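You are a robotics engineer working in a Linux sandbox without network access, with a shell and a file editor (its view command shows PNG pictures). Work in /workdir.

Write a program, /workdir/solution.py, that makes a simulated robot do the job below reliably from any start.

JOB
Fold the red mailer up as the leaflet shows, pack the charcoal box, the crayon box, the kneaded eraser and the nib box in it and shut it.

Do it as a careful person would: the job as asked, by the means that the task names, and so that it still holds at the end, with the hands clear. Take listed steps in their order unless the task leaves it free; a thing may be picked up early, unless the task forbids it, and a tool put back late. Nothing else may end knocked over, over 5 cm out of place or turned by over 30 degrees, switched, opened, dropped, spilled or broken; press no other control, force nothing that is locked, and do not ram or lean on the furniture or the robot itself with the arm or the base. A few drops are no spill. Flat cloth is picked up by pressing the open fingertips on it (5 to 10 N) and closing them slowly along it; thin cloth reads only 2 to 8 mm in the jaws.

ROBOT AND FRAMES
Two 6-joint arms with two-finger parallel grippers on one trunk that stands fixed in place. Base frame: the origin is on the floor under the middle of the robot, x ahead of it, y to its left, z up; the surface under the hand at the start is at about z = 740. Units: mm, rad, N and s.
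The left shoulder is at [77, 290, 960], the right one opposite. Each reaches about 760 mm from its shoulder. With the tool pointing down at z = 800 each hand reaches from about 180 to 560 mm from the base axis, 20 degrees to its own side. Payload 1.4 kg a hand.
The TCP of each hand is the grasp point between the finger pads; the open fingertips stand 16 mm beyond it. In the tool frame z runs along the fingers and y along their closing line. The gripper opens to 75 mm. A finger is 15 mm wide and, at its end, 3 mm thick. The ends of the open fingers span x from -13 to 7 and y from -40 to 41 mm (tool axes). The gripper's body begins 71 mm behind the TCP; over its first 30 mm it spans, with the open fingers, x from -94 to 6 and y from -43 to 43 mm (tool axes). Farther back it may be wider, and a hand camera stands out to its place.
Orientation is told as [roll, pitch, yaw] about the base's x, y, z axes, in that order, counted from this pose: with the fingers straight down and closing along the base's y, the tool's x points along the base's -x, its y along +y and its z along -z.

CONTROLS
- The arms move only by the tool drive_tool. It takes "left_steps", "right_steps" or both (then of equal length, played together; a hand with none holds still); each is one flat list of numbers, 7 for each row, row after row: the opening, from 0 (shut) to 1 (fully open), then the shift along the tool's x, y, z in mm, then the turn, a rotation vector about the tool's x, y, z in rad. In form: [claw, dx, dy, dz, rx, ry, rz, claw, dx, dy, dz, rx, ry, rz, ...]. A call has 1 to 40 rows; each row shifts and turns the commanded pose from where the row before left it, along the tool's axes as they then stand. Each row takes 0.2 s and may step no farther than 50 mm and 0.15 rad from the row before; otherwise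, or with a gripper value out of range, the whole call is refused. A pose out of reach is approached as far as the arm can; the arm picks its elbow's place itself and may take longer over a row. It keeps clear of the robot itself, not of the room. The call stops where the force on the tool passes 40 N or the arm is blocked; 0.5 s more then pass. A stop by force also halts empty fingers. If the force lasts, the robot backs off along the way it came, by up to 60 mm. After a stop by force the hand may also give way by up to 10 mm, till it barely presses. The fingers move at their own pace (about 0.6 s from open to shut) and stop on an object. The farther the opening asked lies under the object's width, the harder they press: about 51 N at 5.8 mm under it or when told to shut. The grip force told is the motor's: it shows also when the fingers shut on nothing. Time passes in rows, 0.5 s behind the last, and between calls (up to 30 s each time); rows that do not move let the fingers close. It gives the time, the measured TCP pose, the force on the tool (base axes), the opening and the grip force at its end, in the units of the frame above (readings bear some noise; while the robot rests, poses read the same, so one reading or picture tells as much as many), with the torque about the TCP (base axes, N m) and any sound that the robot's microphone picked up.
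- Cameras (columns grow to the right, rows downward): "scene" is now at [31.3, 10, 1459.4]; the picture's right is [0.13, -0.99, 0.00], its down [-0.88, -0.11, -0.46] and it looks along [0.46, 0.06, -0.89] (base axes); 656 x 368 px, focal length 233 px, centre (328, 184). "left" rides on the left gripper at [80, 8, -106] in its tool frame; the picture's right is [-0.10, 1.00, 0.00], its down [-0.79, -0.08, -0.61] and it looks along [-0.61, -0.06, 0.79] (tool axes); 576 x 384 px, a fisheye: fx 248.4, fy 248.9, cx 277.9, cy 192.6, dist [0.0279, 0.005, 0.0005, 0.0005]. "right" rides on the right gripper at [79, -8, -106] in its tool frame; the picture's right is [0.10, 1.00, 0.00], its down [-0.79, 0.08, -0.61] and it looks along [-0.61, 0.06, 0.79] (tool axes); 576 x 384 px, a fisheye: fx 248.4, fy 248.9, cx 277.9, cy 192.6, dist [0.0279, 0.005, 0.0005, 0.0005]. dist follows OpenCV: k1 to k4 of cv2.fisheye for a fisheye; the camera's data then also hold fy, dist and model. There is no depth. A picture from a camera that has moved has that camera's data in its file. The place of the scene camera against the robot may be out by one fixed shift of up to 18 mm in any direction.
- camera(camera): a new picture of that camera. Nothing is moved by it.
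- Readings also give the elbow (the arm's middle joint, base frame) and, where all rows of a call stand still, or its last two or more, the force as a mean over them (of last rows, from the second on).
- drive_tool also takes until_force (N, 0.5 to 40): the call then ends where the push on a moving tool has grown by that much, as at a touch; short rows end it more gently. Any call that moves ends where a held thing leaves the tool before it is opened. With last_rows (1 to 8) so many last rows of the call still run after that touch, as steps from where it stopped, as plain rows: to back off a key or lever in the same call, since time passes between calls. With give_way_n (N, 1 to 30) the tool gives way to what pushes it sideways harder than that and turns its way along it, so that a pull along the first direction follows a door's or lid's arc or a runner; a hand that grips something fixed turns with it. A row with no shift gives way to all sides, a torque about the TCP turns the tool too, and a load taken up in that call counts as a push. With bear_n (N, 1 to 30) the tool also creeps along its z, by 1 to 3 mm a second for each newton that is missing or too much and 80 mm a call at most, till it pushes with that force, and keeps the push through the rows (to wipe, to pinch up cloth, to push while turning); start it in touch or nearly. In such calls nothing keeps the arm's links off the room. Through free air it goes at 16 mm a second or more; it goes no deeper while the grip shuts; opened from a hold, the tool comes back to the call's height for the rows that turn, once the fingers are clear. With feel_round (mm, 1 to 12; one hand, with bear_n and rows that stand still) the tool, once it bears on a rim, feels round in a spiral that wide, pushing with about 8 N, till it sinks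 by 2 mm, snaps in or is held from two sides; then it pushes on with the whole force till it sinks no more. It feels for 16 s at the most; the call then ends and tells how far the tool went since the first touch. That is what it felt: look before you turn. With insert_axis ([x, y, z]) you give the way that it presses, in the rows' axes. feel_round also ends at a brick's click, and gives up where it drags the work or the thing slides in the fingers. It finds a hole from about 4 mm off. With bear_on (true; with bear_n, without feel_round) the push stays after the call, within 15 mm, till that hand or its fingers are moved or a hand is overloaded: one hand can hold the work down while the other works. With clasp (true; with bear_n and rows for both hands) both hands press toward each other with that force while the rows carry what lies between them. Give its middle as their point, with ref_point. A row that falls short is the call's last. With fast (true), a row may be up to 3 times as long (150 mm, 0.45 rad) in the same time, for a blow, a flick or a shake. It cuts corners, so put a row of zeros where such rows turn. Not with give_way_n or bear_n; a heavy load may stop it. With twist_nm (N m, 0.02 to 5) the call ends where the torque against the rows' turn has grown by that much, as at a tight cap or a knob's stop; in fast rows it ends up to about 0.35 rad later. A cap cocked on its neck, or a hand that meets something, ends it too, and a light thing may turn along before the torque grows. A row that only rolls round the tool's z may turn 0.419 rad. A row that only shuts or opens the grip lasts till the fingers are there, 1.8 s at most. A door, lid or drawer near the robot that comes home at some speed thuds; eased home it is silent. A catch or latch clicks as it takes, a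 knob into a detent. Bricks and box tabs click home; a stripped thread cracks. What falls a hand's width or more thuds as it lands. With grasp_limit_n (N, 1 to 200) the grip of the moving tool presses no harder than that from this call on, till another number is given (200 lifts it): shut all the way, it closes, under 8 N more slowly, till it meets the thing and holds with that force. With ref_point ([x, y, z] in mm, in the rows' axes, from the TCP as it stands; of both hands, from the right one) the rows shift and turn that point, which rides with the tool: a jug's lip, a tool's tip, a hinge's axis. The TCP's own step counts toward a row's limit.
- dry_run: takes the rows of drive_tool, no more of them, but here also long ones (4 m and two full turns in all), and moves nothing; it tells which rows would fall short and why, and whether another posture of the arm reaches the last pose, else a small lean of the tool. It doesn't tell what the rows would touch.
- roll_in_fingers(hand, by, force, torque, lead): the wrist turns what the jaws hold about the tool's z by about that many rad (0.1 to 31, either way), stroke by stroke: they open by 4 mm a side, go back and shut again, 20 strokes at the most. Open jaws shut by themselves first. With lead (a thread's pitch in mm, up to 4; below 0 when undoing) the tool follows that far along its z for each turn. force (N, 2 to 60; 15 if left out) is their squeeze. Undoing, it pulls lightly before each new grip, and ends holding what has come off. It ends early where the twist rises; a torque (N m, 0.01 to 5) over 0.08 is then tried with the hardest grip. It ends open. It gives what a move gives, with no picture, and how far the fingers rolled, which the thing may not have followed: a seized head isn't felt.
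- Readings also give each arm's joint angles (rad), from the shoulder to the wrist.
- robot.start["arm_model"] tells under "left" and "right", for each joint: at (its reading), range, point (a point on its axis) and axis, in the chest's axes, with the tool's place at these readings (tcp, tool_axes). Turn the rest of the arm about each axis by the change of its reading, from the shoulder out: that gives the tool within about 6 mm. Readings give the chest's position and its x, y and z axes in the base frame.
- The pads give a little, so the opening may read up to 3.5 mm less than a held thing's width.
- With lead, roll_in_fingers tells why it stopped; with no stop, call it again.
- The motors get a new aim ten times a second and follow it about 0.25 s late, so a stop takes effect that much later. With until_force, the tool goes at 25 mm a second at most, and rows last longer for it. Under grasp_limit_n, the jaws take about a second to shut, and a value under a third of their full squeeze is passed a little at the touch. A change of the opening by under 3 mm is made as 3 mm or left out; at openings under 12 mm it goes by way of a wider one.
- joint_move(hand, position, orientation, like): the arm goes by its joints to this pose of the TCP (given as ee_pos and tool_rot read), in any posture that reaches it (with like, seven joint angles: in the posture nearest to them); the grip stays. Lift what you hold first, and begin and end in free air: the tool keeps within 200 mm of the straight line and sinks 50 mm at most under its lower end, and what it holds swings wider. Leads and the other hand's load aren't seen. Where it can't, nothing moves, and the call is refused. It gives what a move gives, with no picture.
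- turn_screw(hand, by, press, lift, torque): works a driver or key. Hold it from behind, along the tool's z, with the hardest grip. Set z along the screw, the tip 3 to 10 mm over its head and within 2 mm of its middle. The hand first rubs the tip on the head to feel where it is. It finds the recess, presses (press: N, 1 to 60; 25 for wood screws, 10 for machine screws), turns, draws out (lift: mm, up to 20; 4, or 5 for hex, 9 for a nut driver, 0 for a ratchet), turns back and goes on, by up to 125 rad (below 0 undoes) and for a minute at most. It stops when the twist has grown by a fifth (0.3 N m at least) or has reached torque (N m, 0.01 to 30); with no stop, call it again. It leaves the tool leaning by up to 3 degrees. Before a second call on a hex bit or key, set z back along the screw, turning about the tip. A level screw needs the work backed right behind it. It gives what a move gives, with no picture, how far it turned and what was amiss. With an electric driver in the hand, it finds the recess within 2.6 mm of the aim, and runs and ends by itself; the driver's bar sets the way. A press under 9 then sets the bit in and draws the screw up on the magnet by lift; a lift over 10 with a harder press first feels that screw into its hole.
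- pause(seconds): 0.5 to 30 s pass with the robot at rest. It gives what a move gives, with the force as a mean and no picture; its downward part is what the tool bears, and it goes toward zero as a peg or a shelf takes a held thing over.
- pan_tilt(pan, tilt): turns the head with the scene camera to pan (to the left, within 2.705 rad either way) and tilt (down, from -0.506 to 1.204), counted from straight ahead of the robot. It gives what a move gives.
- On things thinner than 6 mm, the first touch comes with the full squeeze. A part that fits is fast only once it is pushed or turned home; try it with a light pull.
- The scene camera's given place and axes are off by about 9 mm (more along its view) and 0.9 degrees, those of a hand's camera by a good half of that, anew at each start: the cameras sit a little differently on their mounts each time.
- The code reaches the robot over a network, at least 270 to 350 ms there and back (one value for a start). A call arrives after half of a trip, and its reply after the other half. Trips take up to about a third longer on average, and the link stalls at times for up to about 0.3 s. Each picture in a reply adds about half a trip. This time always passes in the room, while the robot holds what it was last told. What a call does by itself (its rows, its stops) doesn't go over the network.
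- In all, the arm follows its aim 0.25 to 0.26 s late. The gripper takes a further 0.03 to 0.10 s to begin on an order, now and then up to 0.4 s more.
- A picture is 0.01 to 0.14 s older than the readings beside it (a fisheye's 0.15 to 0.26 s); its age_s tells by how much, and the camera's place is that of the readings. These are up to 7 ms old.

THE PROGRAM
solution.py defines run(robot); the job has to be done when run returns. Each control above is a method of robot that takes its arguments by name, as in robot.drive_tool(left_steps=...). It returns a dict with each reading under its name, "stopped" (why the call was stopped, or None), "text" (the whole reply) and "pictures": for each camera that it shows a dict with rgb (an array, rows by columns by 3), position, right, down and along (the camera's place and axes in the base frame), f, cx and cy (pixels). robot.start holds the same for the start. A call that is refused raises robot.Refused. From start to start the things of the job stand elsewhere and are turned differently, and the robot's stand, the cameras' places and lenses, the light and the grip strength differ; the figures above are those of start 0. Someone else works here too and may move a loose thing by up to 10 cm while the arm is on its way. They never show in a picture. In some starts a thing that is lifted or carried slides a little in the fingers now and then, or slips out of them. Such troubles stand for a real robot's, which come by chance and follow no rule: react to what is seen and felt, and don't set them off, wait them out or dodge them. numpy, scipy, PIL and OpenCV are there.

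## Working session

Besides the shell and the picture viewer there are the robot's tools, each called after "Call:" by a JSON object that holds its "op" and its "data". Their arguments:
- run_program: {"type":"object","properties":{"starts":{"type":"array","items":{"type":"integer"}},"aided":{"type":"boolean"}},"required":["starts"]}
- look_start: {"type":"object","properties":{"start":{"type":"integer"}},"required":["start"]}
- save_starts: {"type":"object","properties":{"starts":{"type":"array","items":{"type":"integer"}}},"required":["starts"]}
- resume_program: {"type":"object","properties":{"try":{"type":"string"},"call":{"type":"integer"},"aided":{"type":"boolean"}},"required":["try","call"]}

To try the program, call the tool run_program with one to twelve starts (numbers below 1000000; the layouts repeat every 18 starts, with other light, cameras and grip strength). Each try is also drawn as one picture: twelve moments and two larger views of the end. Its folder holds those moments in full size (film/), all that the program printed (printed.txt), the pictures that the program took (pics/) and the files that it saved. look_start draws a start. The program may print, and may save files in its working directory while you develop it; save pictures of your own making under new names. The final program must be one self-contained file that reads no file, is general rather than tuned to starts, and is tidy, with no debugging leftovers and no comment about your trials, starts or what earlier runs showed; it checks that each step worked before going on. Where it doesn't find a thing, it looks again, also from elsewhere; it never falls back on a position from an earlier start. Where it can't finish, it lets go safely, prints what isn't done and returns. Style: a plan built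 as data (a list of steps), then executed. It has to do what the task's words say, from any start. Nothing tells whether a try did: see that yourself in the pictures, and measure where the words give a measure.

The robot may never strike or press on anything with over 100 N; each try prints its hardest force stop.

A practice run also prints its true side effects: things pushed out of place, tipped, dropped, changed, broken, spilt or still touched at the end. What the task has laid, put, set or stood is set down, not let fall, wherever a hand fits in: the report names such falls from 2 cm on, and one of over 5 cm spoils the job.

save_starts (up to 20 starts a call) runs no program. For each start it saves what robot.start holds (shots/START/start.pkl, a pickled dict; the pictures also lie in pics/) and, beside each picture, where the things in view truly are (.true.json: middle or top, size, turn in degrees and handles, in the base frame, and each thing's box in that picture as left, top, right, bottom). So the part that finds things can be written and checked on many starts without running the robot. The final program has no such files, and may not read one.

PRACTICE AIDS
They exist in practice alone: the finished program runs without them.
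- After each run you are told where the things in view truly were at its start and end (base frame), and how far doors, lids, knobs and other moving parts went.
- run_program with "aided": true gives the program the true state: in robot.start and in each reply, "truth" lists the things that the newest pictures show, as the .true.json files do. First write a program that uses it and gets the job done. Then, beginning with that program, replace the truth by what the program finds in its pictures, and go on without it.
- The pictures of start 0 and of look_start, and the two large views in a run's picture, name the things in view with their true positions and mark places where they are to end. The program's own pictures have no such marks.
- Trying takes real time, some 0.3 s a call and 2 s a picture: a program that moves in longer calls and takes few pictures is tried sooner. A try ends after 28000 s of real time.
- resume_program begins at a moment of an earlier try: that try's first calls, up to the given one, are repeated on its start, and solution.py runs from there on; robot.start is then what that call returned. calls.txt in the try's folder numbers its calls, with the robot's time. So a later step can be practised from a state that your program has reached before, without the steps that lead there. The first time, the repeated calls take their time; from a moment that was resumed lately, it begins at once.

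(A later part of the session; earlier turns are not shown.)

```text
truly, parts that move: red mailer left front ear turns from 90 (shut) to 0 (open) degrees: -0 at the start, -0 to -0 on the way, -0 at the end; red mailer left outer wall turns from 90 (shut) to 0 (open) degrees: -0 at the start, -0 to 0.6 on the way, 0.1 at the end; red mailer left wall top turns from 90 (shut) to 0 (open) degrees: -0 at the start, -0.1 to -0 on the way, -0.1 at the end; red mailer left inner wall turns from 90 (shut) to 0 (open) degrees: -0 at the start, -0 to -0 on the way, -0 at the end; red mailer front wall turns from 90 (shut) to 0 (open) degrees: 0 at the start, -0.4 to 63.6 on the way, 31.6 at the end; red mailer left back ear turns from 90 (shut) to 0 (open) degrees: 0 at the start, -68.1 to 0 on the way, -38.7 at the end; red mailer back wall turns from 90 (shut) to 0 (open) degrees: -0 at the start, -0 to 157.6 on the way, 90.9 at the end; red mailer left lid wing turns from 90 (shut) to 0 (open) degrees: 0 at the start, 0 to 0.2 on the way, 0.2 at the end
Not done: raise the back wall; raise the front wall; turn the front wall to the robot; fold the right front ear in; fold the right back ear in; fold the left front ear in; fold the left back ear in; roll the first side wall in; roll the second side wall in; fold the lid's tuck flap; fold the lid's right wing; fold the lid's left wing; pack the kneaded eraser; pack the nib box; pack the charcoal box; pack the crayon box; shut the lid

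start 100: the program ran to its end; ended at 1270 s after 432 calls; force stops 0; side effects: none; picture: runs/114_start100/film.png
truly, at the start (base frame, mm): red mailer middle [431.0, 23.0, 741.0], turned -73.0 degrees; charcoal box middle [423.0, 330.0, 748.0], turned -115.0 degrees; red mailer inside top [435.0, 24.0, 743.0], turned -73.0 degrees; crayon box middle [578.0, -330.0, 748.0], turned 61.0 degrees; kneaded eraser middle [739.0, 170.0, 748.0], turned -16.0 degrees; nib box middle [496.0, -296.0, 748.0], turned 31.0 degrees; red mailer left inner wall middle [377.0, 198.0, 741.0], turned to 0.0 degrees (shut 90.0, open 0.0); red mailer left wall top middle [385.0, 170.0, 741.0], turned to -0.0 degrees (shut 90.0, open 0.0); red mailer left outer wall middle [394.0, 142.0, 741.0], turned to -0.0 degrees (shut 90.0, open 0.0); red mailer left front ear middle [323.0, 112.0, 741.0], turned to -0.0 degrees (shut 90.0, open 0.0); red mailer right front ear middle [393.0, -112.0, 741.0], turned to -0.0 degrees (shut 90.0, open 0.0); red mailer left back ear middle [470.0, 157.0, 741.0], turned to 0.0 degrees (shut 90.0, open 0.0); red mailer front wall middle [357.0, -1.0, 741.0], turned to 0.0 degrees (shut 90.0, open 0.0); red mailer right outer wall middle [468.0, -97.0, 741.0], turned to -0.0 degrees (shut 90.0, open 0.0); red mailer right wall top middle [477.0, -125.0, 741.0], turned to -0.0 degrees (shut 90.0, open 0.0); red mailer right inner wall middle [485.0, -153.0, 741.0], turned to 0.0 degrees (shut 90.0, open 0.0)
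truly, at the end (base frame, mm): red mailer right wall top middle [408.0, -101.0, 794.0], turned to 94.7 degrees (shut 90.0, open 0.0); red mailer right outer wall middle [408.0, -104.0, 768.0], turned to 89.5 degrees (shut 90.0, open 0.0); red mailer left wall top middle [419.0, 89.0, 794.0], turned to 94.8 degrees (shut 90.0, open 0.0); red mailer right inner wall middle [409.0, -97.0, 768.0], turned to 84.5 degrees (shut 90.0, open 0.0); red mailer right lid wing middle [409.0, -93.0, 773.0], turned to 88.8 degrees (shut 90.0, open 0.0); red mailer left outer wall middle [419.0, 92.0, 768.0], turned to 89.5 degrees (shut 90.0, open 0.0); red mailer left inner wall middle [419.0, 85.0, 768.0], turned to 84.4 degrees (shut 90.0, open 0.0); red mailer left lid wing middle [419.0, 80.0, 773.0], turned to 93.6 degrees (shut 90.0, open 0.0); red mailer lid middle [414.0, -6.0, 792.0], turned to 91.2 degrees (shut 90.0, open 0.0); red mailer front wall middle [362.0, -3.0, 768.0], turned to 89.1 degrees (shut 90.0, open 0.0); red mailer tuck flap middle [365.0, -3.0, 767.0], turned to 88.4 degrees (shut 90.0, open 0.0); red mailer back wall middle [465.0, -9.0, 768.0], turned to 91.3 degrees (shut 90.0, open 0.0)
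truly, parts that move: red mailer left inner wall turns from 90 (shut) to 0 (open) degrees: 0 at the start, 0 to 111.8 on the way, 84.4 at the end; red mailer left wall top turns from 90 (shut) to 0 (open) degrees: -0 at the start, -0 to 95.1 on the way, 94.8 at the end; red mailer left outer wall turns from 90 (shut) to 0 (open) degrees: -0 at the start, -0 to 90.5 on the way, 89.5 at the end; red mailer left front ear turns from 90 (shut) to 0 (open) degrees: -0 at the start, -0 to 146.6 on the way, 89.4 at the end; red mailer right front ear turns from 90 (shut) to 0 (open) degrees: -0 at the start, -0 to 142.9 on the way, 89.4 at the end; red mailer left back ear turns from 90 (shut) to 0 (open) degrees: 0 at the start, -27.9 to 140 on the way, 89.4 at the end; red mailer front wall turns from 90 (shut) to 0 (open) degrees: 0 at the start, 0 to 95.6 on the way, 89.1 at the end; red mailer right outer wall turns from 90 (shut) to 0 (open) degrees: -0 at the start, -0 to 90.5 on the way, 89.5 at the end
The mailer is folded, packed and shut.

start 101: the program ran to its end; ended at 1388 s after 473 calls; force stops 0; side effects: none; picture: runs/114_start101/film.png
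truly, at the start (base frame, mm): red mailer middle [428.0, -80.0, 741.0], turned -77.0 degrees; charcoal box middle [513.0, 135.0, 748.0], turned 9.0 degrees; red mailer inside top [432.0, -79.0, 743.0], turned -77.0 degrees; crayon box middle [339.0, -297.0, 748.0], turned 67.0 degrees; kneaded eraser middle [397.0, 182.0, 748.0], turned 20.0 degrees; nib box middle [619.0, -235.0, 748.0], turned -18.0 degrees; red mailer right front ear middle [379.0, -211.0, 741.0], turned to -0.0 degrees (shut 90.0, open 0.0); red mailer front wall middle [352.0, -97.0, 741.0], turned to 0.0 degrees (shut 90.0, open 0.0); red mailer right outer wall middle [456.0, -202.0, 741.0], turned to -0.0 degrees (shut 90.0, open 0.0); red mailer right wall top middle [462.0, -231.0, 741.0], turned to -0.0 degrees (shut 90.0, open 0.0); red mailer right inner wall middle [469.0, -259.0, 741.0], turned to 0.0 degrees (shut 90.0, open 0.0); red mailer right back ear middle [529.0, -177.0, 741.0], turned to 0.0 degrees (shut 90.0, open 0.0); red mailer left front ear middle [327.0, 17.0, 741.0], turned to -0.0 degrees (shut 90.0, open 0.0); red mailer back wall middle [504.0, -63.0, 741.0], turned to -0.0 degrees (shut 90.0, open 0.0); red mailer left outer wall middle [400.0, 42.0, 741.0], turned to -0.0 degrees (shut 90.0, open 0.0); red mailer right lid wing middle [603.0, -149.0, 741.0], turned to 0.0 degrees (shut 90.0, open 0.0)
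truly, at the end (base frame, mm): red mailer right wall top middle [415.0, -100.0, 794.0], turned to 94.7 degrees (shut 90.0, open 0.0); red mailer right outer wall middle [414.0, -103.0, 768.0], turned to 89.5 degrees (shut 90.0, open 0.0); red mailer left wall top middle [431.0, 90.0, 794.0], turned to 94.8 degrees (shut 90.0, open 0.0); red mailer right inner wall middle [415.0, -96.0, 768.0], turned to 84.5 degrees (shut 90.0, open 0.0); red mailer right lid wing middle [416.0, -92.0, 773.0], turned to 89.5 degrees (shut 90.0, open 0.0); red mailer left outer wall middle [431.0, 93.0, 768.0], turned to 89.5 degrees (shut 90.0, open 0.0); red mailer left inner wall middle [430.0, 86.0, 768.0], turned to 84.4 degrees (shut 90.0, open 0.0); red mailer left lid wing middle [430.0, 80.0, 773.0], turned to 94.2 degrees (shut 90.0, open 0.0); red mailer lid middle [423.0, -5.0, 792.0], turned to 91.2 degrees (shut 90.0, open 0.0); red mailer front wall middle [371.0, -1.0, 768.0], turned to 89.1 degrees (shut 90.0, open 0.0); red mailer tuck flap middle [374.0, -1.0, 767.0], turned to 88.3 degrees (shut 90.0, open 0.0); red mailer back wall middle [473.0, -10.0, 768.0], turned to 91.3 degrees (shut 90.0, open 0.0); straight arm middle [489.0, -671.0, 747.0], turned -84.0 degrees
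truly, parts that move: red mailer right front ear turns from 90 (shut) to 0 (open) degrees: -0 at the start, -0 to 141.3 on the way, 89.4 at the end; red mailer front wall turns from 90 (shut) to 0 (open) degrees: 0 at the start, -0.2 to 94.2 on the way, 89.1 at the end; red mailer right outer wall turns from 90 (shut) to 0 (open) degrees: -0 at the start, -0 to 90.5 on the way, 89.5 at the end; red mailer right wall top turns from 90 (shut) to 0 (open) degrees: -0 at the start, -0 to 95.3 on the way, 94.7 at the end; red mailer right inner wall turns from 90 (shut) to 0 (open) degrees: 0 at the start, 0 to 109.7 on the way, 84.5 at the end; red mailer right back ear turns from 90 (shut) to 0 (open) degrees: 0 at the start, -45.8 to 138.7 on the way, 89.4 at the end; red mailer left front ear turns from 90 (shut) to 0 (open) degrees: -0 at the start, -0 to 143.5 on the way, 89.4 at the end; red mailer back wall turns from 90 (shut) to 0 (open) degrees: -0 at the start, -0 to 151.2 on the way, 91.3 at the end
The mailer is folded, packed and shut.

start 102: the program ran to its end; ended at 1413 s after 464 calls; force stops 0; side effects: none; picture: runs/114_start102/film.png
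truly, at the start (base frame, mm): red mailer middle [432.0, -74.0, 741.0], turned -63.0 degrees; charcoal box middle [323.0, 251.0, 748.0], turned -128.0 degrees; red mailer inside top [436.0, -72.0, 743.0], turned -63.0 degrees; crayon box middle [408.0, -296.0, 748.0], turned 111.0 degrees; kneaded eraser middle [439.0, 132.0, 748.0], turned 175.0 degrees; nib box middle [327.0, -313.0, 748.0], turned 117.0 degrees; red mailer right front ear middle [418.0, -213.0, 741.0], turned to -0.0 degrees (shut 90.0, open 0.0); red mailer left inner wall middle [348.0, 89.0, 741.0], turned to 0.0 degrees (shut 90.0, open 0.0); red mailer left front ear middle [310.0, -5.0, 741.0], turned to -0.0 degrees (shut 90.0, open 0.0); red mailer left wall top middle [361.0, 64.0, 741.0], turned to -0.0 degrees (shut 90.0, open 0.0); red mailer front wall middle [363.0, -110.0, 741.0], turned to 0.0 degrees (shut 90.0, open 0.0); red mailer left outer wall middle [375.0, 37.0, 741.0], turned to -0.0 degrees (shut 90.0, open 0.0); red mailer right outer wall middle [490.0, -185.0, 741.0], turned to -0.0 degrees (shut 90.0, open 0.0); red mailer right wall top middle [503.0, -211.0, 741.0], turned to -0.0 degrees (shut 90.0, open 0.0); red mailer right inner wall middle [517.0, -237.0, 741.0], turned to 0.0 degrees (shut 90.0, open 0.0); red mailer left back ear middle [446.0, 65.0, 741.0], turned to 0.0 degrees (shut 90.0, open 0.0)
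truly, at the end (base frame, mm): red mailer right wall top middle [405.0, -106.0, 794.0], turned to 94.7 degrees (shut 90.0, open 0.0); red mailer right outer wall middle [405.0, -110.0, 768.0], turned to 89.5 degrees (shut 90.0, open 0.0); red mailer right inner wall middle [406.0, -103.0, 768.0], turned to 84.6 degrees (shut 90.0, open 0.0); red mailer left wall top middle [427.0, 83.0, 794.0], turned to 94.9 degrees (shut 90.0, open 0.0); red mailer right lid wing middle [407.0, -98.0, 773.0], turned to 91.5 degrees (shut 90.0, open 0.0); red mailer left outer wall middle [428.0, 86.0, 768.0], turned to 89.5 degrees (shut 90.0, open 0.0); red mailer left inner wall middle [427.0, 79.0, 768.0], turned to 84.3 degrees (shut 90.0, open 0.0); red mailer left lid wing middle [427.0, 73.0, 773.0], turned to 94.9 degrees (shut 90.0, open 0.0); red mailer lid middle [417.0, -12.0, 792.0], turned to 91.4 degrees (shut 90.0, open 0.0); red mailer front wall middle [365.0, -6.0, 768.0], turned to 89.3 degrees (shut 90.0, open 0.0); red mailer tuck flap middle [368.0, -6.0, 767.0], turned to 88.1 degrees (shut 90.0, open 0.0); red mailer back wall middle [467.0, -18.0, 768.0], turned to 91.2 degrees (shut 90.0, open 0.0); straight arm middle [489.0, -671.0, 747.0], turned -84.0 degrees
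truly, parts that move: red mailer right front ear turns from 90 (shut) to 0 (open) degrees: -0 at the start, -0 to 144.3 on the way, 89.4 at the end; red mailer left inner wall turns from 90 (shut) to 0 (open) degrees: 0 at the start, 0 to 111.4 on the way, 84.3 at the end; red mailer left front ear turns from 90 (shut) to 0 (open) degrees: -0 at the start, -0 to 141.2 on the way, 89.4 at the end; red mailer left wall top turns from 90 (shut) to 0 (open) degrees: -0 at the start, -0.1 to 95.1 on the way, 94.9 at the end; red mailer front wall turns from 90 (shut) to 0 (open) degrees: 0 at the start, -0.4 to 94.1 on the way, 89.3 at the end; red mailer left outer wall turns from 90 (shut) to 0 (open) degrees: -0 at the start, -0 to 90.5 on the way, 89.5 at the end; red mailer right outer wall turns from 90 (shut) to 0 (open) degrees: -0 at the start, -0 to 90.5 on the way, 89.5 at the end; red mailer right wall top turns from 90 (shut) to 0 (open) degrees: -0 at the start, -0 to 94.8 on the way, 94.7 at the end
The mailer is folded, packed and shut.

start 103: the program ran to its end; ended at 1604 s after 530 calls; force stops 3, the hardest at 40 N; side effects: none; picture: runs/114_start103/film.png
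truly, at the start (base frame, mm): red mailer middle [410.0, -9.0, 741.0], turned -172.0 degrees; charcoal box middle [511.0, 219.0, 748.0], turned -67.0 degrees; red mailer inside top [411.0, -13.0, 743.0], turned -172.0 degrees; crayon box middle [605.0, -222.0, 748.0], turned 176.0 degrees; kneaded eraser middle [362.0, 239.0, 748.0], turned -34.0 degrees; nib box middle [453.0, -325.0, 748.0], turned -81.0 degrees; red mailer right lid wing middle [327.0, -178.0, 741.0], turned to 0.0 degrees (shut 90.0, open 0.0); red mailer right front ear middle [283.0, 50.0, 741.0], turned to -0.0 degrees (shut 90.0, open 0.0); red mailer lid middle [432.0, -162.0, 741.0], turned to -0.0 degrees (shut 90.0, open 0.0); red mailer right back ear middle [305.0, -102.0, 741.0], turned to 0.0 degrees (shut 90.0, open 0.0); red mailer back wall middle [421.0, -87.0, 741.0], turned to -0.0 degrees (shut 90.0, open 0.0); red mailer tuck flap middle [442.0, -234.0, 741.0], turned to -0.0 degrees (shut 90.0, open 0.0); red mailer front wall middle [399.0, 68.0, 741.0], turned to 0.0 degrees (shut 90.0, open 0.0); red mailer right outer wall middle [286.0, -27.0, 741.0], turned to -0.0 degrees (shut 90.0, open 0.0); red mailer right wall top middle [257.0, -31.0, 741.0], turned to -0.0 degrees (shut 90.0, open 0.0); red mailer right inner wall middle [228.0, -35.0, 741.0], turned to -0.0 degrees (shut 90.0, open 0.0)
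truly, at the end (base frame, mm): red mailer right wall top middle [399.0, -98.0, 794.0], turned to 93.8 degrees (shut 90.0, open 0.0); red mailer left wall top middle [405.0, 92.0, 794.0], turned to 94.3 degrees (shut 90.0, open 0.0); red mailer right outer wall middle [399.0, -101.0, 768.0], turned to 89.5 degrees (shut 90.0, open 0.0); red mailer right inner wall middle [399.0, -94.0, 768.0], turned to 85.4 degrees (shut 90.0, open 0.0); red mailer right lid wing middle [400.0, -90.0, 773.0], turned to 89.5 degrees (shut 90.0, open 0.0); red mailer left outer wall middle [405.0, 96.0, 768.0], turned to 89.5 degrees (shut 90.0, open 0.0); red mailer left inner wall middle [405.0, 88.0, 768.0], turned to 84.9 degrees (shut 90.0, open 0.0); red mailer left lid wing middle [405.0, 83.0, 773.0], turned to 93.4 degrees (shut 90.0, open 0.0); red mailer lid middle [402.0, -3.0, 792.0], turned to 91.2 degrees (shut 90.0, open 0.0); red mailer front wall middle [350.0, -1.0, 768.0], turned to 89.2 degrees (shut 90.0, open 0.0); red mailer back wall middle [453.0, -4.0, 768.0], turned to 91.3 degrees (shut 90.0, open 0.0); straight arm middle [489.0, -621.0, 747.0], turned -84.0 degrees; bent leg middle [359.0, -683.0, 751.0], turned -95.0 degrees
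truly, parts that move: red mailer right lid wing turns from 90 (shut) to 0 (open) degrees: 0 at the start, 0 to 155 on the way, 89.5 at the end; red mailer right front ear turns from 90 (shut) to 0 (open) degrees: -0 at the start, -0 to 146.5 on the way, 89.4 at the end; red mailer lid turns from 90 (shut) to 0 (open) degrees: -0 at the start, -60.2 to 91.3 on the way, 91.2 at the end; red mailer right back ear turns from 90 (shut) to 0 (open) degrees: 0 at the start, -27.9 to 143.2 on the way, 89.4 at the end; red mailer back wall turns from 90 (shut) to 0 (open) degrees: -0 at the start, -2 to 146.8 on the way, 91.3 at the end; red mailer tuck flap turns from 90 (shut) to 0 (open) degrees: -0 at the start, -24.9 to 139 on the way, 88.3 at the end; red mailer front wall turns from 90 (shut) to 0 (open) degrees: 0 at the start, 0 to 95.2 on the way, 89.2 at the end; red mailer right outer wall turns from 90 (shut) to 0 (open) degrees: -0 at the start, -0 to 90.5 on the way, 89.5 at the end
pack the kneaded eraser: the kneaded eraser is not seen where it was
pack the charcoal box: the charcoal box is not seen where it was
The mailer is folded, packed and shut.

start 104: the program ran to its end; ended at 801 s after 254 calls; force stops 13, the hardest at 40 N; side effects: none; picture: runs/114_start104/film.png
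truly, at the start (base frame, mm): red mailer middle [431.0, -78.0, 741.0], turned -97.0 degrees; charcoal box middle [469.0, 217.0, 748.0], turned 41.0 degrees; red mailer inside top [435.0, -79.0, 743.0], turned -97.0 degrees; crayon box middle [454.0, -370.0, 748.0], turned -86.0 degrees; kneaded eraser middle [350.0, 185.0, 748.0], turned -41.0 degrees; nib box middle [304.0, -335.0, 748.0], turned 71.0 degrees; red mailer right front ear middle [341.0, -186.0, 741.0], turned to -0.0 degrees (shut 90.0, open 0.0); red mailer right inner wall middle [410.0, -261.0, 741.0], turned to 0.0 degrees (shut 90.0, open 0.0); red mailer right wall top middle [413.0, -232.0, 741.0], turned to -0.0 degrees (shut 90.0, open 0.0); red mailer right outer wall middle [417.0, -202.0, 741.0], turned to -0.0 degrees (shut 90.0, open 0.0); red mailer left front ear middle [368.0, 47.0, 741.0], turned to -0.0 degrees (shut 90.0, open 0.0); red mailer front wall middle [354.0, -69.0, 741.0], turned to 0.0 degrees (shut 90.0, open 0.0); red mailer left outer wall middle [445.0, 46.0, 741.0], turned to -0.0 degrees (shut 90.0, open 0.0); red mailer right back ear middle [494.0, -203.0, 741.0], turned to 0.0 degrees (shut 90.0, open 0.0); red mailer left wall top middle [448.0, 76.0, 741.0], turned to -0.0 degrees (shut 90.0, open 0.0); red mailer left inner wall middle [452.0, 105.0, 741.0], turned to 0.0 degrees (shut 90.0, open 0.0)
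truly, at the end (base frame, mm): red mailer middle [451.0, -149.0, 742.0], turned 16.0 degrees; charcoal box middle [541.0, 223.0, 748.0], turned 0.0 degrees; red mailer inside top [450.0, -145.0, 743.0], turned 16.0 degrees; crayon box middle [460.0, -379.0, 748.0], turned -1.0 degrees; kneaded eraser middle [380.0, 305.0, 748.0], turned 1.0 degrees; nib box middle [337.0, -380.0, 748.0], turned 29.0 degrees; red mailer left front ear middle [360.0, -254.0, 748.0], turned to -0.0 degrees (shut 90.0, open 0.0); red mailer left wall top middle [302.0, -192.0, 742.0], turned to 0.0 degrees (shut 90.0, open 0.0); red mailer left outer wall middle [331.0, -184.0, 742.0], turned to 0.3 degrees (shut 90.0, open 0.0); red mailer left inner wall middle [274.0, -200.0, 742.0], turned to 0.1 degrees (shut 90.0, open 0.0); red mailer front wall middle [472.0, -223.0, 748.0], turned to 14.6 degrees (shut 90.0, open 0.0); red mailer left back ear middle [317.0, -108.0, 742.0], turned to 0.2 degrees (shut 90.0, open 0.0); red mailer tuck flap middle [388.0, 66.0, 754.0], turned to 33.4 degrees (shut 90.0, open 0.0); red mailer back wall middle [429.0, -74.0, 742.0], turned to -0.2 degrees (shut 90.0, open 0.0); red mailer right front ear middle [580.0, -187.0, 760.0], turned to 33.2 degrees (shut 90.0, open 0.0); red mailer left lid wing middle [305.0, -30.0, 742.0], turned to 0.2 degrees (shut 90.0, open 0.0)
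truly, parts that move: red mailer right front ear turns from 90 (shut) to 0 (open) degrees: -0 at the start, -0 to 68 on the way, 33.2 at the end; red mailer right inner wall turns from 90 (shut) to 0 (open) degrees: 0 at the start, 0 to 0 on the way, -0 at the end; red mailer right wall top turns from 90 (shut) to 0 (open) degrees: -0 at the start, -0 to 0.2 on the way, 0.1 at the end; red mailer right outer wall turns from 90 (shut) to 0 (open) degrees: -0 at the start, -0 to 1 on the way, 0.3 at the end; red mailer left front ear turns from 90 (shut) to 0 (open) degrees: -0 at the start, -0 to -0 on the way, -0 at the end; red mailer front wall turns from 90 (shut) to 0 (open) degrees: 0 at the start, 0 to 15.3 on the way, 14.6 at the end; red mailer left outer wall turns from 90 (shut) to 0 (open) degrees: -0 at the start, -0 to 0.5 on the way, 0.3 at the end; red mailer right back ear turns from 90 (shut) to 0 (open) degrees: 0 at the start, 0 to 0.6 on the way, 0.6 at the end
raise the back wall: a move was cut short: stopped in row 7 (right hand): the force on the tool passed its limit at 40 N (the readings are from after the stop); the commanded pose is now the measured one
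raise the back wall: a move was cut short: stopped in row 7 (right hand): the force on the tool passed its limit at 40 N (the readings are from after the stop); the commanded pose is now the measured one
raise the back wall: a move was cut short: stopped in row 7 (right hand): the force on the tool passed its limit at 40 N (the readings are from after the stop); the commanded pose is now the measured one
raise the back wall: a move was cut short: stopped in row 7 (right hand): the force on the tool passed its limit at 40 N (the readings are from after the stop); the commanded pose is now the measured one
raise the back wall: a move was cut short: stopped in row 7 (right hand): the force on the tool passed its limit at 40 N (the readings are from after the stop); the commanded pose is now the measured one
raise the back wall: a move was cut short: stopped in row 7 (right hand): the force on the tool passed its limit at 40 N (the readings are from after the stop); the commanded pose is now the measured one
Not done: raise the back wall; raise the front wall; turn the front wall to the robot; fold the right front ear in; fold the right back ear in; fold the left front ear in; fold the left back ear in; roll the first side wall in; roll the second side wall in; fold the lid's tuck flap; fold the lid's right wing; fold the lid's left wing; pack the kneaded eraser; pack the nib box; pack the charcoal box; pack the crayon box; shut the lid

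start 105: the program ran to its end; ended at 1436 s after 481 calls; force stops 0; side effects: none; picture: runs/114_start105/film.png
truly, at the start (base frame, mm): red mailer middle [316.0, -28.0, 741.0], turned -79.0 degrees; charcoal box middle [475.0, 261.0, 748.0], turned -109.0 degrees; red mailer inside top [320.0, -28.0, 743.0], turned -79.0 degrees; crayon box middle [289.0, -315.0, 748.0], turned 172.0 degrees; kneaded eraser middle [485.0, 354.0, 748.0], turned -39.0 degrees; nib box middle [508.0, -176.0, 748.0], turned -161.0 degrees; red mailer right outer wall middle [340.0, -151.0, 741.0], turned to -0.0 degrees (shut 90.0, open 0.0); red mailer right wall top middle [345.0, -180.0, 741.0], turned to -0.0 degrees (shut 90.0, open 0.0); red mailer right inner wall middle [351.0, -209.0, 741.0], turned to 0.0 degrees (shut 90.0, open 0.0); red mailer right back ear middle [413.0, -129.0, 741.0], turned to 0.0 degrees (shut 90.0, open 0.0); red mailer right front ear middle [263.0, -158.0, 741.0], turned to -0.0 degrees (shut 90.0, open 0.0); red mailer left inner wall middle [281.0, 152.0, 741.0], turned to 0.0 degrees (shut 90.0, open 0.0); red mailer left wall top middle [286.0, 124.0, 741.0], turned to -0.0 degrees (shut 90.0, open 0.0); red mailer left outer wall middle [292.0, 94.0, 741.0], turned to -0.0 degrees (shut 90.0, open 0.0); red mailer left back ear middle [369.0, 101.0, 741.0], turned to 0.0 degrees (shut 90.0, open 0.0); red mailer right lid wing middle [488.0, -103.0, 741.0], turned to 0.0 degrees (shut 90.0, open 0.0)
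truly, at the end (base frame, mm): red mailer right wall top middle [402.0, -105.0, 794.0], turned to 92.5 degrees (shut 90.0, open 0.0); red mailer left wall top middle [409.0, 85.0, 794.0], turned to 94.9 degrees (shut 90.0, open 0.0); red mailer right outer wall middle [401.0, -109.0, 768.0], turned to 89.5 degrees (shut 90.0, open 0.0); red mailer right inner wall middle [402.0, -101.0, 769.0], turned to 86.7 degrees (shut 90.0, open 0.0); red mailer right lid wing middle [403.0, -97.0, 773.0], turned to 91.1 degrees (shut 90.0, open 0.0); red mailer left outer wall middle [409.0, 88.0, 768.0], turned to 89.5 degrees (shut 90.0, open 0.0); red mailer left inner wall middle [409.0, 81.0, 768.0], turned to 84.3 degrees (shut 90.0, open 0.0); red mailer left lid wing middle [409.0, 76.0, 773.0], turned to 93.7 degrees (shut 90.0, open 0.0); red mailer lid middle [406.0, -10.0, 792.0], turned to 91.2 degrees (shut 90.0, open 0.0); red mailer front wall middle [354.0, -8.0, 768.0], turned to 89.2 degrees (shut 90.0, open 0.0); red mailer back wall middle [456.0, -12.0, 768.0], turned to 91.2 degrees (shut 90.0, open 0.0); straight arm middle [439.0, -621.0, 747.0], turned -84.0 degrees; bent leg middle [309.0, -683.0, 751.0], turned -95.0 degrees; leaflet middle [710.0, 104.0, 873.0], turned -80.0 degrees
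truly, parts that move: red mailer right outer wall turns from 90 (shut) to 0 (open) degrees: -0 at the start, -0 to 90.5 on the way, 89.5 at the end; red mailer right wall top turns from 90 (shut) to 0 (open) degrees: -0 at the start, -0 to 94.7 on the way, 92.5 at the end; red mailer right inner wall turns from 90 (shut) to 0 (open) degrees: 0 at the start, 0 to 111.7 on the way, 86.7 at the end; red mailer right back ear turns from 90 (shut) to 0 (open) degrees: 0 at the start, -27.9 to 141.6 on the way, 89.4 at the end; red mailer right front ear turns from 90 (shut) to 0 (open) degrees: -0 at the start, -0 to 145.1 on the way, 89.4 at the end; red mailer left inner wall turns from 90 (shut) to 0 (open) degrees: 0 at the start, 0 to 111.1 on the way, 84.3 at the end; red mailer left wall top turns from 90 (shut) to 0 (open) degrees: -0 at the start, -0 to 94.9 on the way, 94.9 at the end; red mailer left outer wall turns from 90 (shut) to 0 (open) degrees: -0 at the start, -0 to 90 on the way, 89.5 at the end
The mailer is folded, packed and shut.

start 106: the program ran to its end; ended at 1401 s after 467 calls; force stops 0; side effects: none; picture: runs/114_start106/film.png
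truly, at the start (base frame, mm): red mailer middle [329.0, -65.0, 741.0], turned -67.0 degrees; charcoal box middle [449.0, 250.0, 748.0], turned 47.0 degrees; red mailer inside top [333.0, -64.0, 743.0], turned -67.0 degrees; crayon box middle [503.0, -308.0, 748.0], turned 82.0 degrees; kneaded eraser middle [566.0, 144.0, 748.0], turned -131.0 degrees; nib box middle [347.0, -343.0, 748.0], turned 138.0 degrees; red mailer left wall top middle [268.0, 77.0, 741.0], turned to -0.0 degrees (shut 90.0, open 0.0); red mailer left outer wall middle [280.0, 50.0, 741.0], turned to -0.0 degrees (shut 90.0, open 0.0); red mailer left inner wall middle [257.0, 104.0, 741.0], turned to 0.0 degrees (shut 90.0, open 0.0); red mailer left back ear middle [354.0, 73.0, 741.0], turned to 0.0 degrees (shut 90.0, open 0.0); red mailer left front ear middle [213.0, 12.0, 741.0], turned to -0.0 degrees (shut 90.0, open 0.0); red mailer right front ear middle [305.0, -203.0, 741.0], turned to -0.0 degrees (shut 90.0, open 0.0); red mailer left lid wing middle [430.0, 93.0, 741.0], turned to 0.0 degrees (shut 90.0, open 0.0); red mailer back wall middle [401.0, -35.0, 741.0], turned to -0.0 degrees (shut 90.0, open 0.0); red mailer front wall middle [258.0, -96.0, 741.0], turned to 0.0 degrees (shut 90.0, open 0.0); red mailer right outer wall middle [378.0, -180.0, 741.0], turned to -0.0 degrees (shut 90.0, open 0.0)
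truly, at the end (base frame, mm): red mailer right wall top middle [402.0, -102.0, 794.0], turned to 94.6 degrees (shut 90.0, open 0.0); red mailer left wall top middle [419.0, 87.0, 794.0], turned to 94.9 degrees (shut 90.0, open 0.0); red mailer right outer wall middle [401.0, -105.0, 768.0], turned to 89.5 degrees (shut 90.0, open 0.0); red mailer right inner wall middle [402.0, -98.0, 768.0], turned to 84.6 degrees (shut 90.0, open 0.0); red mailer right lid wing middle [403.0, -93.0, 773.0], turned to 92.2 degrees (shut 90.0, open 0.0); red mailer left outer wall middle [419.0, 91.0, 768.0], turned to 89.5 degrees (shut 90.0, open 0.0); red mailer left inner wall middle [418.0, 84.0, 768.0], turned to 84.3 degrees (shut 90.0, open 0.0); red mailer left lid wing middle [418.0, 78.0, 773.0], turned to 94.4 degrees (shut 90.0, open 0.0); red mailer lid middle [411.0, -7.0, 792.0], turned to 91.3 degrees (shut 90.0, open 0.0); red mailer front wall middle [359.0, -3.0, 768.0], turned to 89.3 degrees (shut 90.0, open 0.0); red mailer tuck flap middle [361.0, -3.0, 767.0], turned to 88.2 degrees (shut 90.0, open 0.0); red mailer back wall middle [461.0, -12.0, 768.0], turned to 91.2 degrees (shut 90.0, open 0.0); straight arm middle [439.0, -671.0, 747.0], turned -84.0 degrees
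truly, parts that move: red mailer left wall top turns from 90 (shut) to 0 (open) degrees: -0 at the start, -0 to 95 on the way, 94.9 at the end; red mailer left outer wall turns from 90 (shut) to 0 (open) degrees: -0 at the start, -0 to 90.5 on the way, 89.5 at the end; red mailer left inner wall turns from 90 (shut) to 0 (open) degrees: 0 at the start, 0 to 111.1 on the way, 84.3 at the end; red mailer left back ear turns from 90 (shut) to 0 (open) degrees: 0 at the start, -26.7 to 136.7 on the way, 89.4 at the end; red mailer left front ear turns from 90 (shut) to 0 (open) degrees: -0 at the start, -0 to 141.6 on the way, 89.4 at the end; red mailer right front ear turns from 90 (shut) to 0 (open) degrees: -0 at the start, -0 to 144.3 on the way, 89.4 at the end; red mailer left lid wing turns from 90 (shut) to 0 (open) degrees: 0 at the start, 0 to 163 on the way, 94.4 at the end; red mailer back wall turns from 90 (shut) to 0 (open) degrees: -0 at the start, -0 to 145.8 on the way, 91.2 at the end
pack the nib box: the nib box is not seen where it was
The mailer is folded, packed and shut.

start 107: the program ran to its end; ended at 1383 s after 475 calls; force stops 0; side effects: none; picture: runs/114_start107/film.png
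truly, at the start (base frame, mm): red mailer middle [464.0, 122.0, 741.0], turned -80.0 degrees; charcoal box middle [605.0, 360.0, 748.0], turned -178.0 degrees; red mailer inside top [468.0, 123.0, 743.0], turned -80.0 degrees; crayon box middle [377.0, -90.0, 748.0], turned -76.0 degrees; kneaded eraser middle [452.0, 421.0, 748.0], turned -174.0 degrees; nib box middle [500.0, -186.0, 748.0], turned 40.0 degrees; red mailer left front ear middle [369.0, 224.0, 741.0], turned to -0.0 degrees (shut 90.0, open 0.0); red mailer left wall top middle [438.0, 274.0, 741.0], turned to -0.0 degrees (shut 90.0, open 0.0); red mailer left inner wall middle [433.0, 303.0, 741.0], turned to 0.0 degrees (shut 90.0, open 0.0); red mailer left outer wall middle [443.0, 245.0, 741.0], turned to -0.0 degrees (shut 90.0, open 0.0); red mailer right front ear middle [408.0, -7.0, 741.0], turned to -0.0 degrees (shut 90.0, open 0.0); red mailer front wall middle [388.0, 109.0, 741.0], turned to 0.0 degrees (shut 90.0, open 0.0); red mailer left back ear middle [520.0, 250.0, 741.0], turned to 0.0 degrees (shut 90.0, open 0.0); red mailer right wall top middle [490.0, -31.0, 741.0], turned to -0.0 degrees (shut 90.0, open 0.0); red mailer right outer wall middle [485.0, -1.0, 741.0], turned to -0.0 degrees (shut 90.0, open 0.0); red mailer right inner wall middle [495.0, -59.0, 741.0], turned to 0.0 degrees (shut 90.0, open 0.0)
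truly, at the end (base frame, mm): red mailer right wall top middle [406.0, -106.0, 794.0], turned to 94.2 degrees (shut 90.0, open 0.0); red mailer right outer wall middle [406.0, -109.0, 768.0], turned to 89.5 degrees (shut 90.0, open 0.0); red mailer left wall top middle [411.0, 85.0, 794.0], turned to 94.2 degrees (shut 90.0, open 0.0); red mailer right inner wall middle [406.0, -102.0, 768.0], turned to 85.0 degrees (shut 90.0, open 0.0); red mailer right lid wing middle [407.0, -97.0, 773.0], turned to 92.2 degrees (shut 90.0, open 0.0); red mailer left outer wall middle [411.0, 88.0, 768.0], turned to 89.5 degrees (shut 90.0, open 0.0); red mailer left inner wall middle [411.0, 81.0, 768.0], turned to 85.0 degrees (shut 90.0, open 0.0); red mailer left lid wing middle [411.0, 75.0, 773.0], turned to 94.2 degrees (shut 90.0, open 0.0); red mailer lid middle [409.0, -11.0, 793.0], turned to 91.1 degrees (shut 90.0, open 0.0); bent leg middle [409.0, -583.0, 751.0], turned -95.0 degrees; red mailer front wall middle [357.0, -9.0, 768.0], turned to 89.3 degrees (shut 90.0, open 0.0); red mailer tuck flap middle [360.0, -9.0, 767.0], turned to 88.4 degrees (shut 90.0, open 0.0); straight arm middle [539.0, -521.0, 747.0], turned -84.0 degrees; red mailer back wall middle [459.0, -12.0, 768.0], turned to 91.2 degrees (shut 90.0, open 0.0)
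truly, parts that move: red mailer left front ear turns from 90 (shut) to 0 (open) degrees: -0 at the start, -0 to 142 on the way, 89.4 at the end; red mailer left wall top turns from 90 (shut) to 0 (open) degrees: -0 at the start, -0 to 94.8 on the way, 94.2 at the end; red mailer left inner wall turns from 90 (shut) to 0 (open) degrees: 0 at the start, 0 to 111.9 on the way, 85 at the end; red mailer left outer wall turns from 90 (shut) to 0 (open) degrees: -0 at the start, -0 to 90.5 on the way, 89.5 at the end; red mailer right front ear turns from 90 (shut) to 0 (open) degrees: -0 at the start, -0 to 144.4 on the way, 89.4 at the end; red mailer front wall turns from 90 (shut) to 0 (open) degrees: 0 at the start, -0.9 to 94.3 on the way, 89.3 at the end; red mailer left back ear turns from 90 (shut) to 0 (open) degrees: 0 at the start, -27.9 to 138.4 on the way, 89.4 at the end; red mailer right wall top turns from 90 (shut) to 0 (open) degrees: -0 at the start, -0 to 95.5 on the way, 94.2 at the end
The mailer is folded, packed and shut.

start 108: the program ran to its end; ended at 1324 s after 456 calls; force stops 0; side effects: none; picture: runs/114_start108/film.png
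truly, at the start (base frame, mm): red mailer middle [362.0, -55.0, 741.0], turned 70.0 degrees; charcoal box middle [250.0, 348.0, 748.0], turned -70.0 degrees; red mailer inside top [358.0, -53.0, 743.0], turned 70.0 degrees; crayon box middle [448.0, -322.0, 748.0], turned 61.0 degrees; kneaded eraser middle [336.0, 211.0, 748.0], turned 171.0 degrees; nib box middle [585.0, -184.0, 748.0], turned 41.0 degrees; red mailer left outer wall middle [319.0, -172.0, 741.0], turned to -0.0 degrees (shut 90.0, open 0.0); red mailer left front ear middle [393.0, -191.0, 741.0], turned to -0.0 degrees (shut 90.0, open 0.0); red mailer left wall top middle [308.0, -200.0, 741.0], turned to 0.0 degrees (shut 90.0, open 0.0); red mailer left inner wall middle [298.0, -227.0, 741.0], turned to 0.0 degrees (shut 90.0, open 0.0); red mailer left back ear middle [249.0, -138.0, 741.0], turned to 0.0 degrees (shut 90.0, open 0.0); red mailer front wall middle [435.0, -82.0, 741.0], turned to 0.0 degrees (shut 90.0, open 0.0); red mailer back wall middle [288.0, -28.0, 741.0], turned to -0.0 degrees (shut 90.0, open 0.0); red mailer right lid wing middle [253.0, 99.0, 741.0], turned to 0.0 degrees (shut 90.0, open 0.0); red mailer left lid wing middle [180.0, -101.0, 741.0], turned to 0.0 degrees (shut 90.0, open 0.0); red mailer right back ear middle [330.0, 82.0, 741.0], turned to 0.0 degrees (shut 90.0, open 0.0)
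truly, at the end (base frame, mm): red mailer right wall top middle [399.0, -99.0, 794.0], turned to 94.1 degrees (shut 90.0, open 0.0); red mailer right outer wall middle [398.0, -103.0, 768.0], turned to 89.5 degrees (shut 90.0, open 0.0); red mailer left wall top middle [415.0, 91.0, 794.0], turned to 94.7 degrees (shut 90.0, open 0.0); red mailer right inner wall middle [399.0, -95.0, 768.0], turned to 85.1 degrees (shut 90.0, open 0.0); red mailer right lid wing middle [400.0, -91.0, 773.0], turned to 90.7 degrees (shut 90.0, open 0.0); red mailer left outer wall middle [415.0, 94.0, 768.0], turned to 89.5 degrees (shut 90.0, open 0.0); red mailer left inner wall middle [414.0, 87.0, 768.0], turned to 84.5 degrees (shut 90.0, open 0.0); red mailer left lid wing middle [414.0, 81.0, 773.0], turned to 93.5 degrees (shut 90.0, open 0.0); red mailer lid middle [407.0, -4.0, 792.0], turned to 91.4 degrees (shut 90.0, open 0.0); red mailer front wall middle [355.0, 0.0, 768.0], turned to 89.3 degrees (shut 90.0, open 0.0); red mailer tuck flap middle [358.0, 0.0, 767.0], turned to 88.1 degrees (shut 90.0, open 0.0); red mailer back wall middle [457.0, -9.0, 768.0], turned to 91.2 degrees (shut 90.0, open 0.0); straight arm middle [439.0, -621.0, 747.0], turned -84.0 degrees; bent leg middle [309.0, -683.0, 751.0], turned -95.0 degrees
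truly, parts that move: red mailer left outer wall turns from 90 (shut) to 0 (open) degrees: -0 at the start, -0 to 90.5 on the way, 89.5 at the end; red mailer left front ear turns from 90 (shut) to 0 (open) degrees: -0 at the start, -0 to 143.1 on the way, 89.4 at the end; red mailer left wall top turns from 90 (shut) to 0 (open) degrees: 0 at the start, -0.1 to 95.8 on the way, 94.7 at the end; red mailer left inner wall turns from 90 (shut) to 0 (open) degrees: 0 at the start, 0 to 110.8 on the way, 84.5 at the end; red mailer left back ear turns from 90 (shut) to 0 (open) degrees: 0 at the start, -37.9 to 141.4 on the way, 89.4 at the end; red mailer front wall turns from 90 (shut) to 0 (open) degrees: 0 at the start, 0 to 94.6 on the way, 89.3 at the end; red mailer back wall turns from 90 (shut) to 0 (open) degrees: -0 at the start, -0 to 149.2 on the way, 91.2 at the end; red mailer right lid wing turns from 90 (shut) to 0 (open) degrees: 0 at the start, 0 to 157 on the way, 90.7 at the end
The mailer is folded, packed and shut.
```

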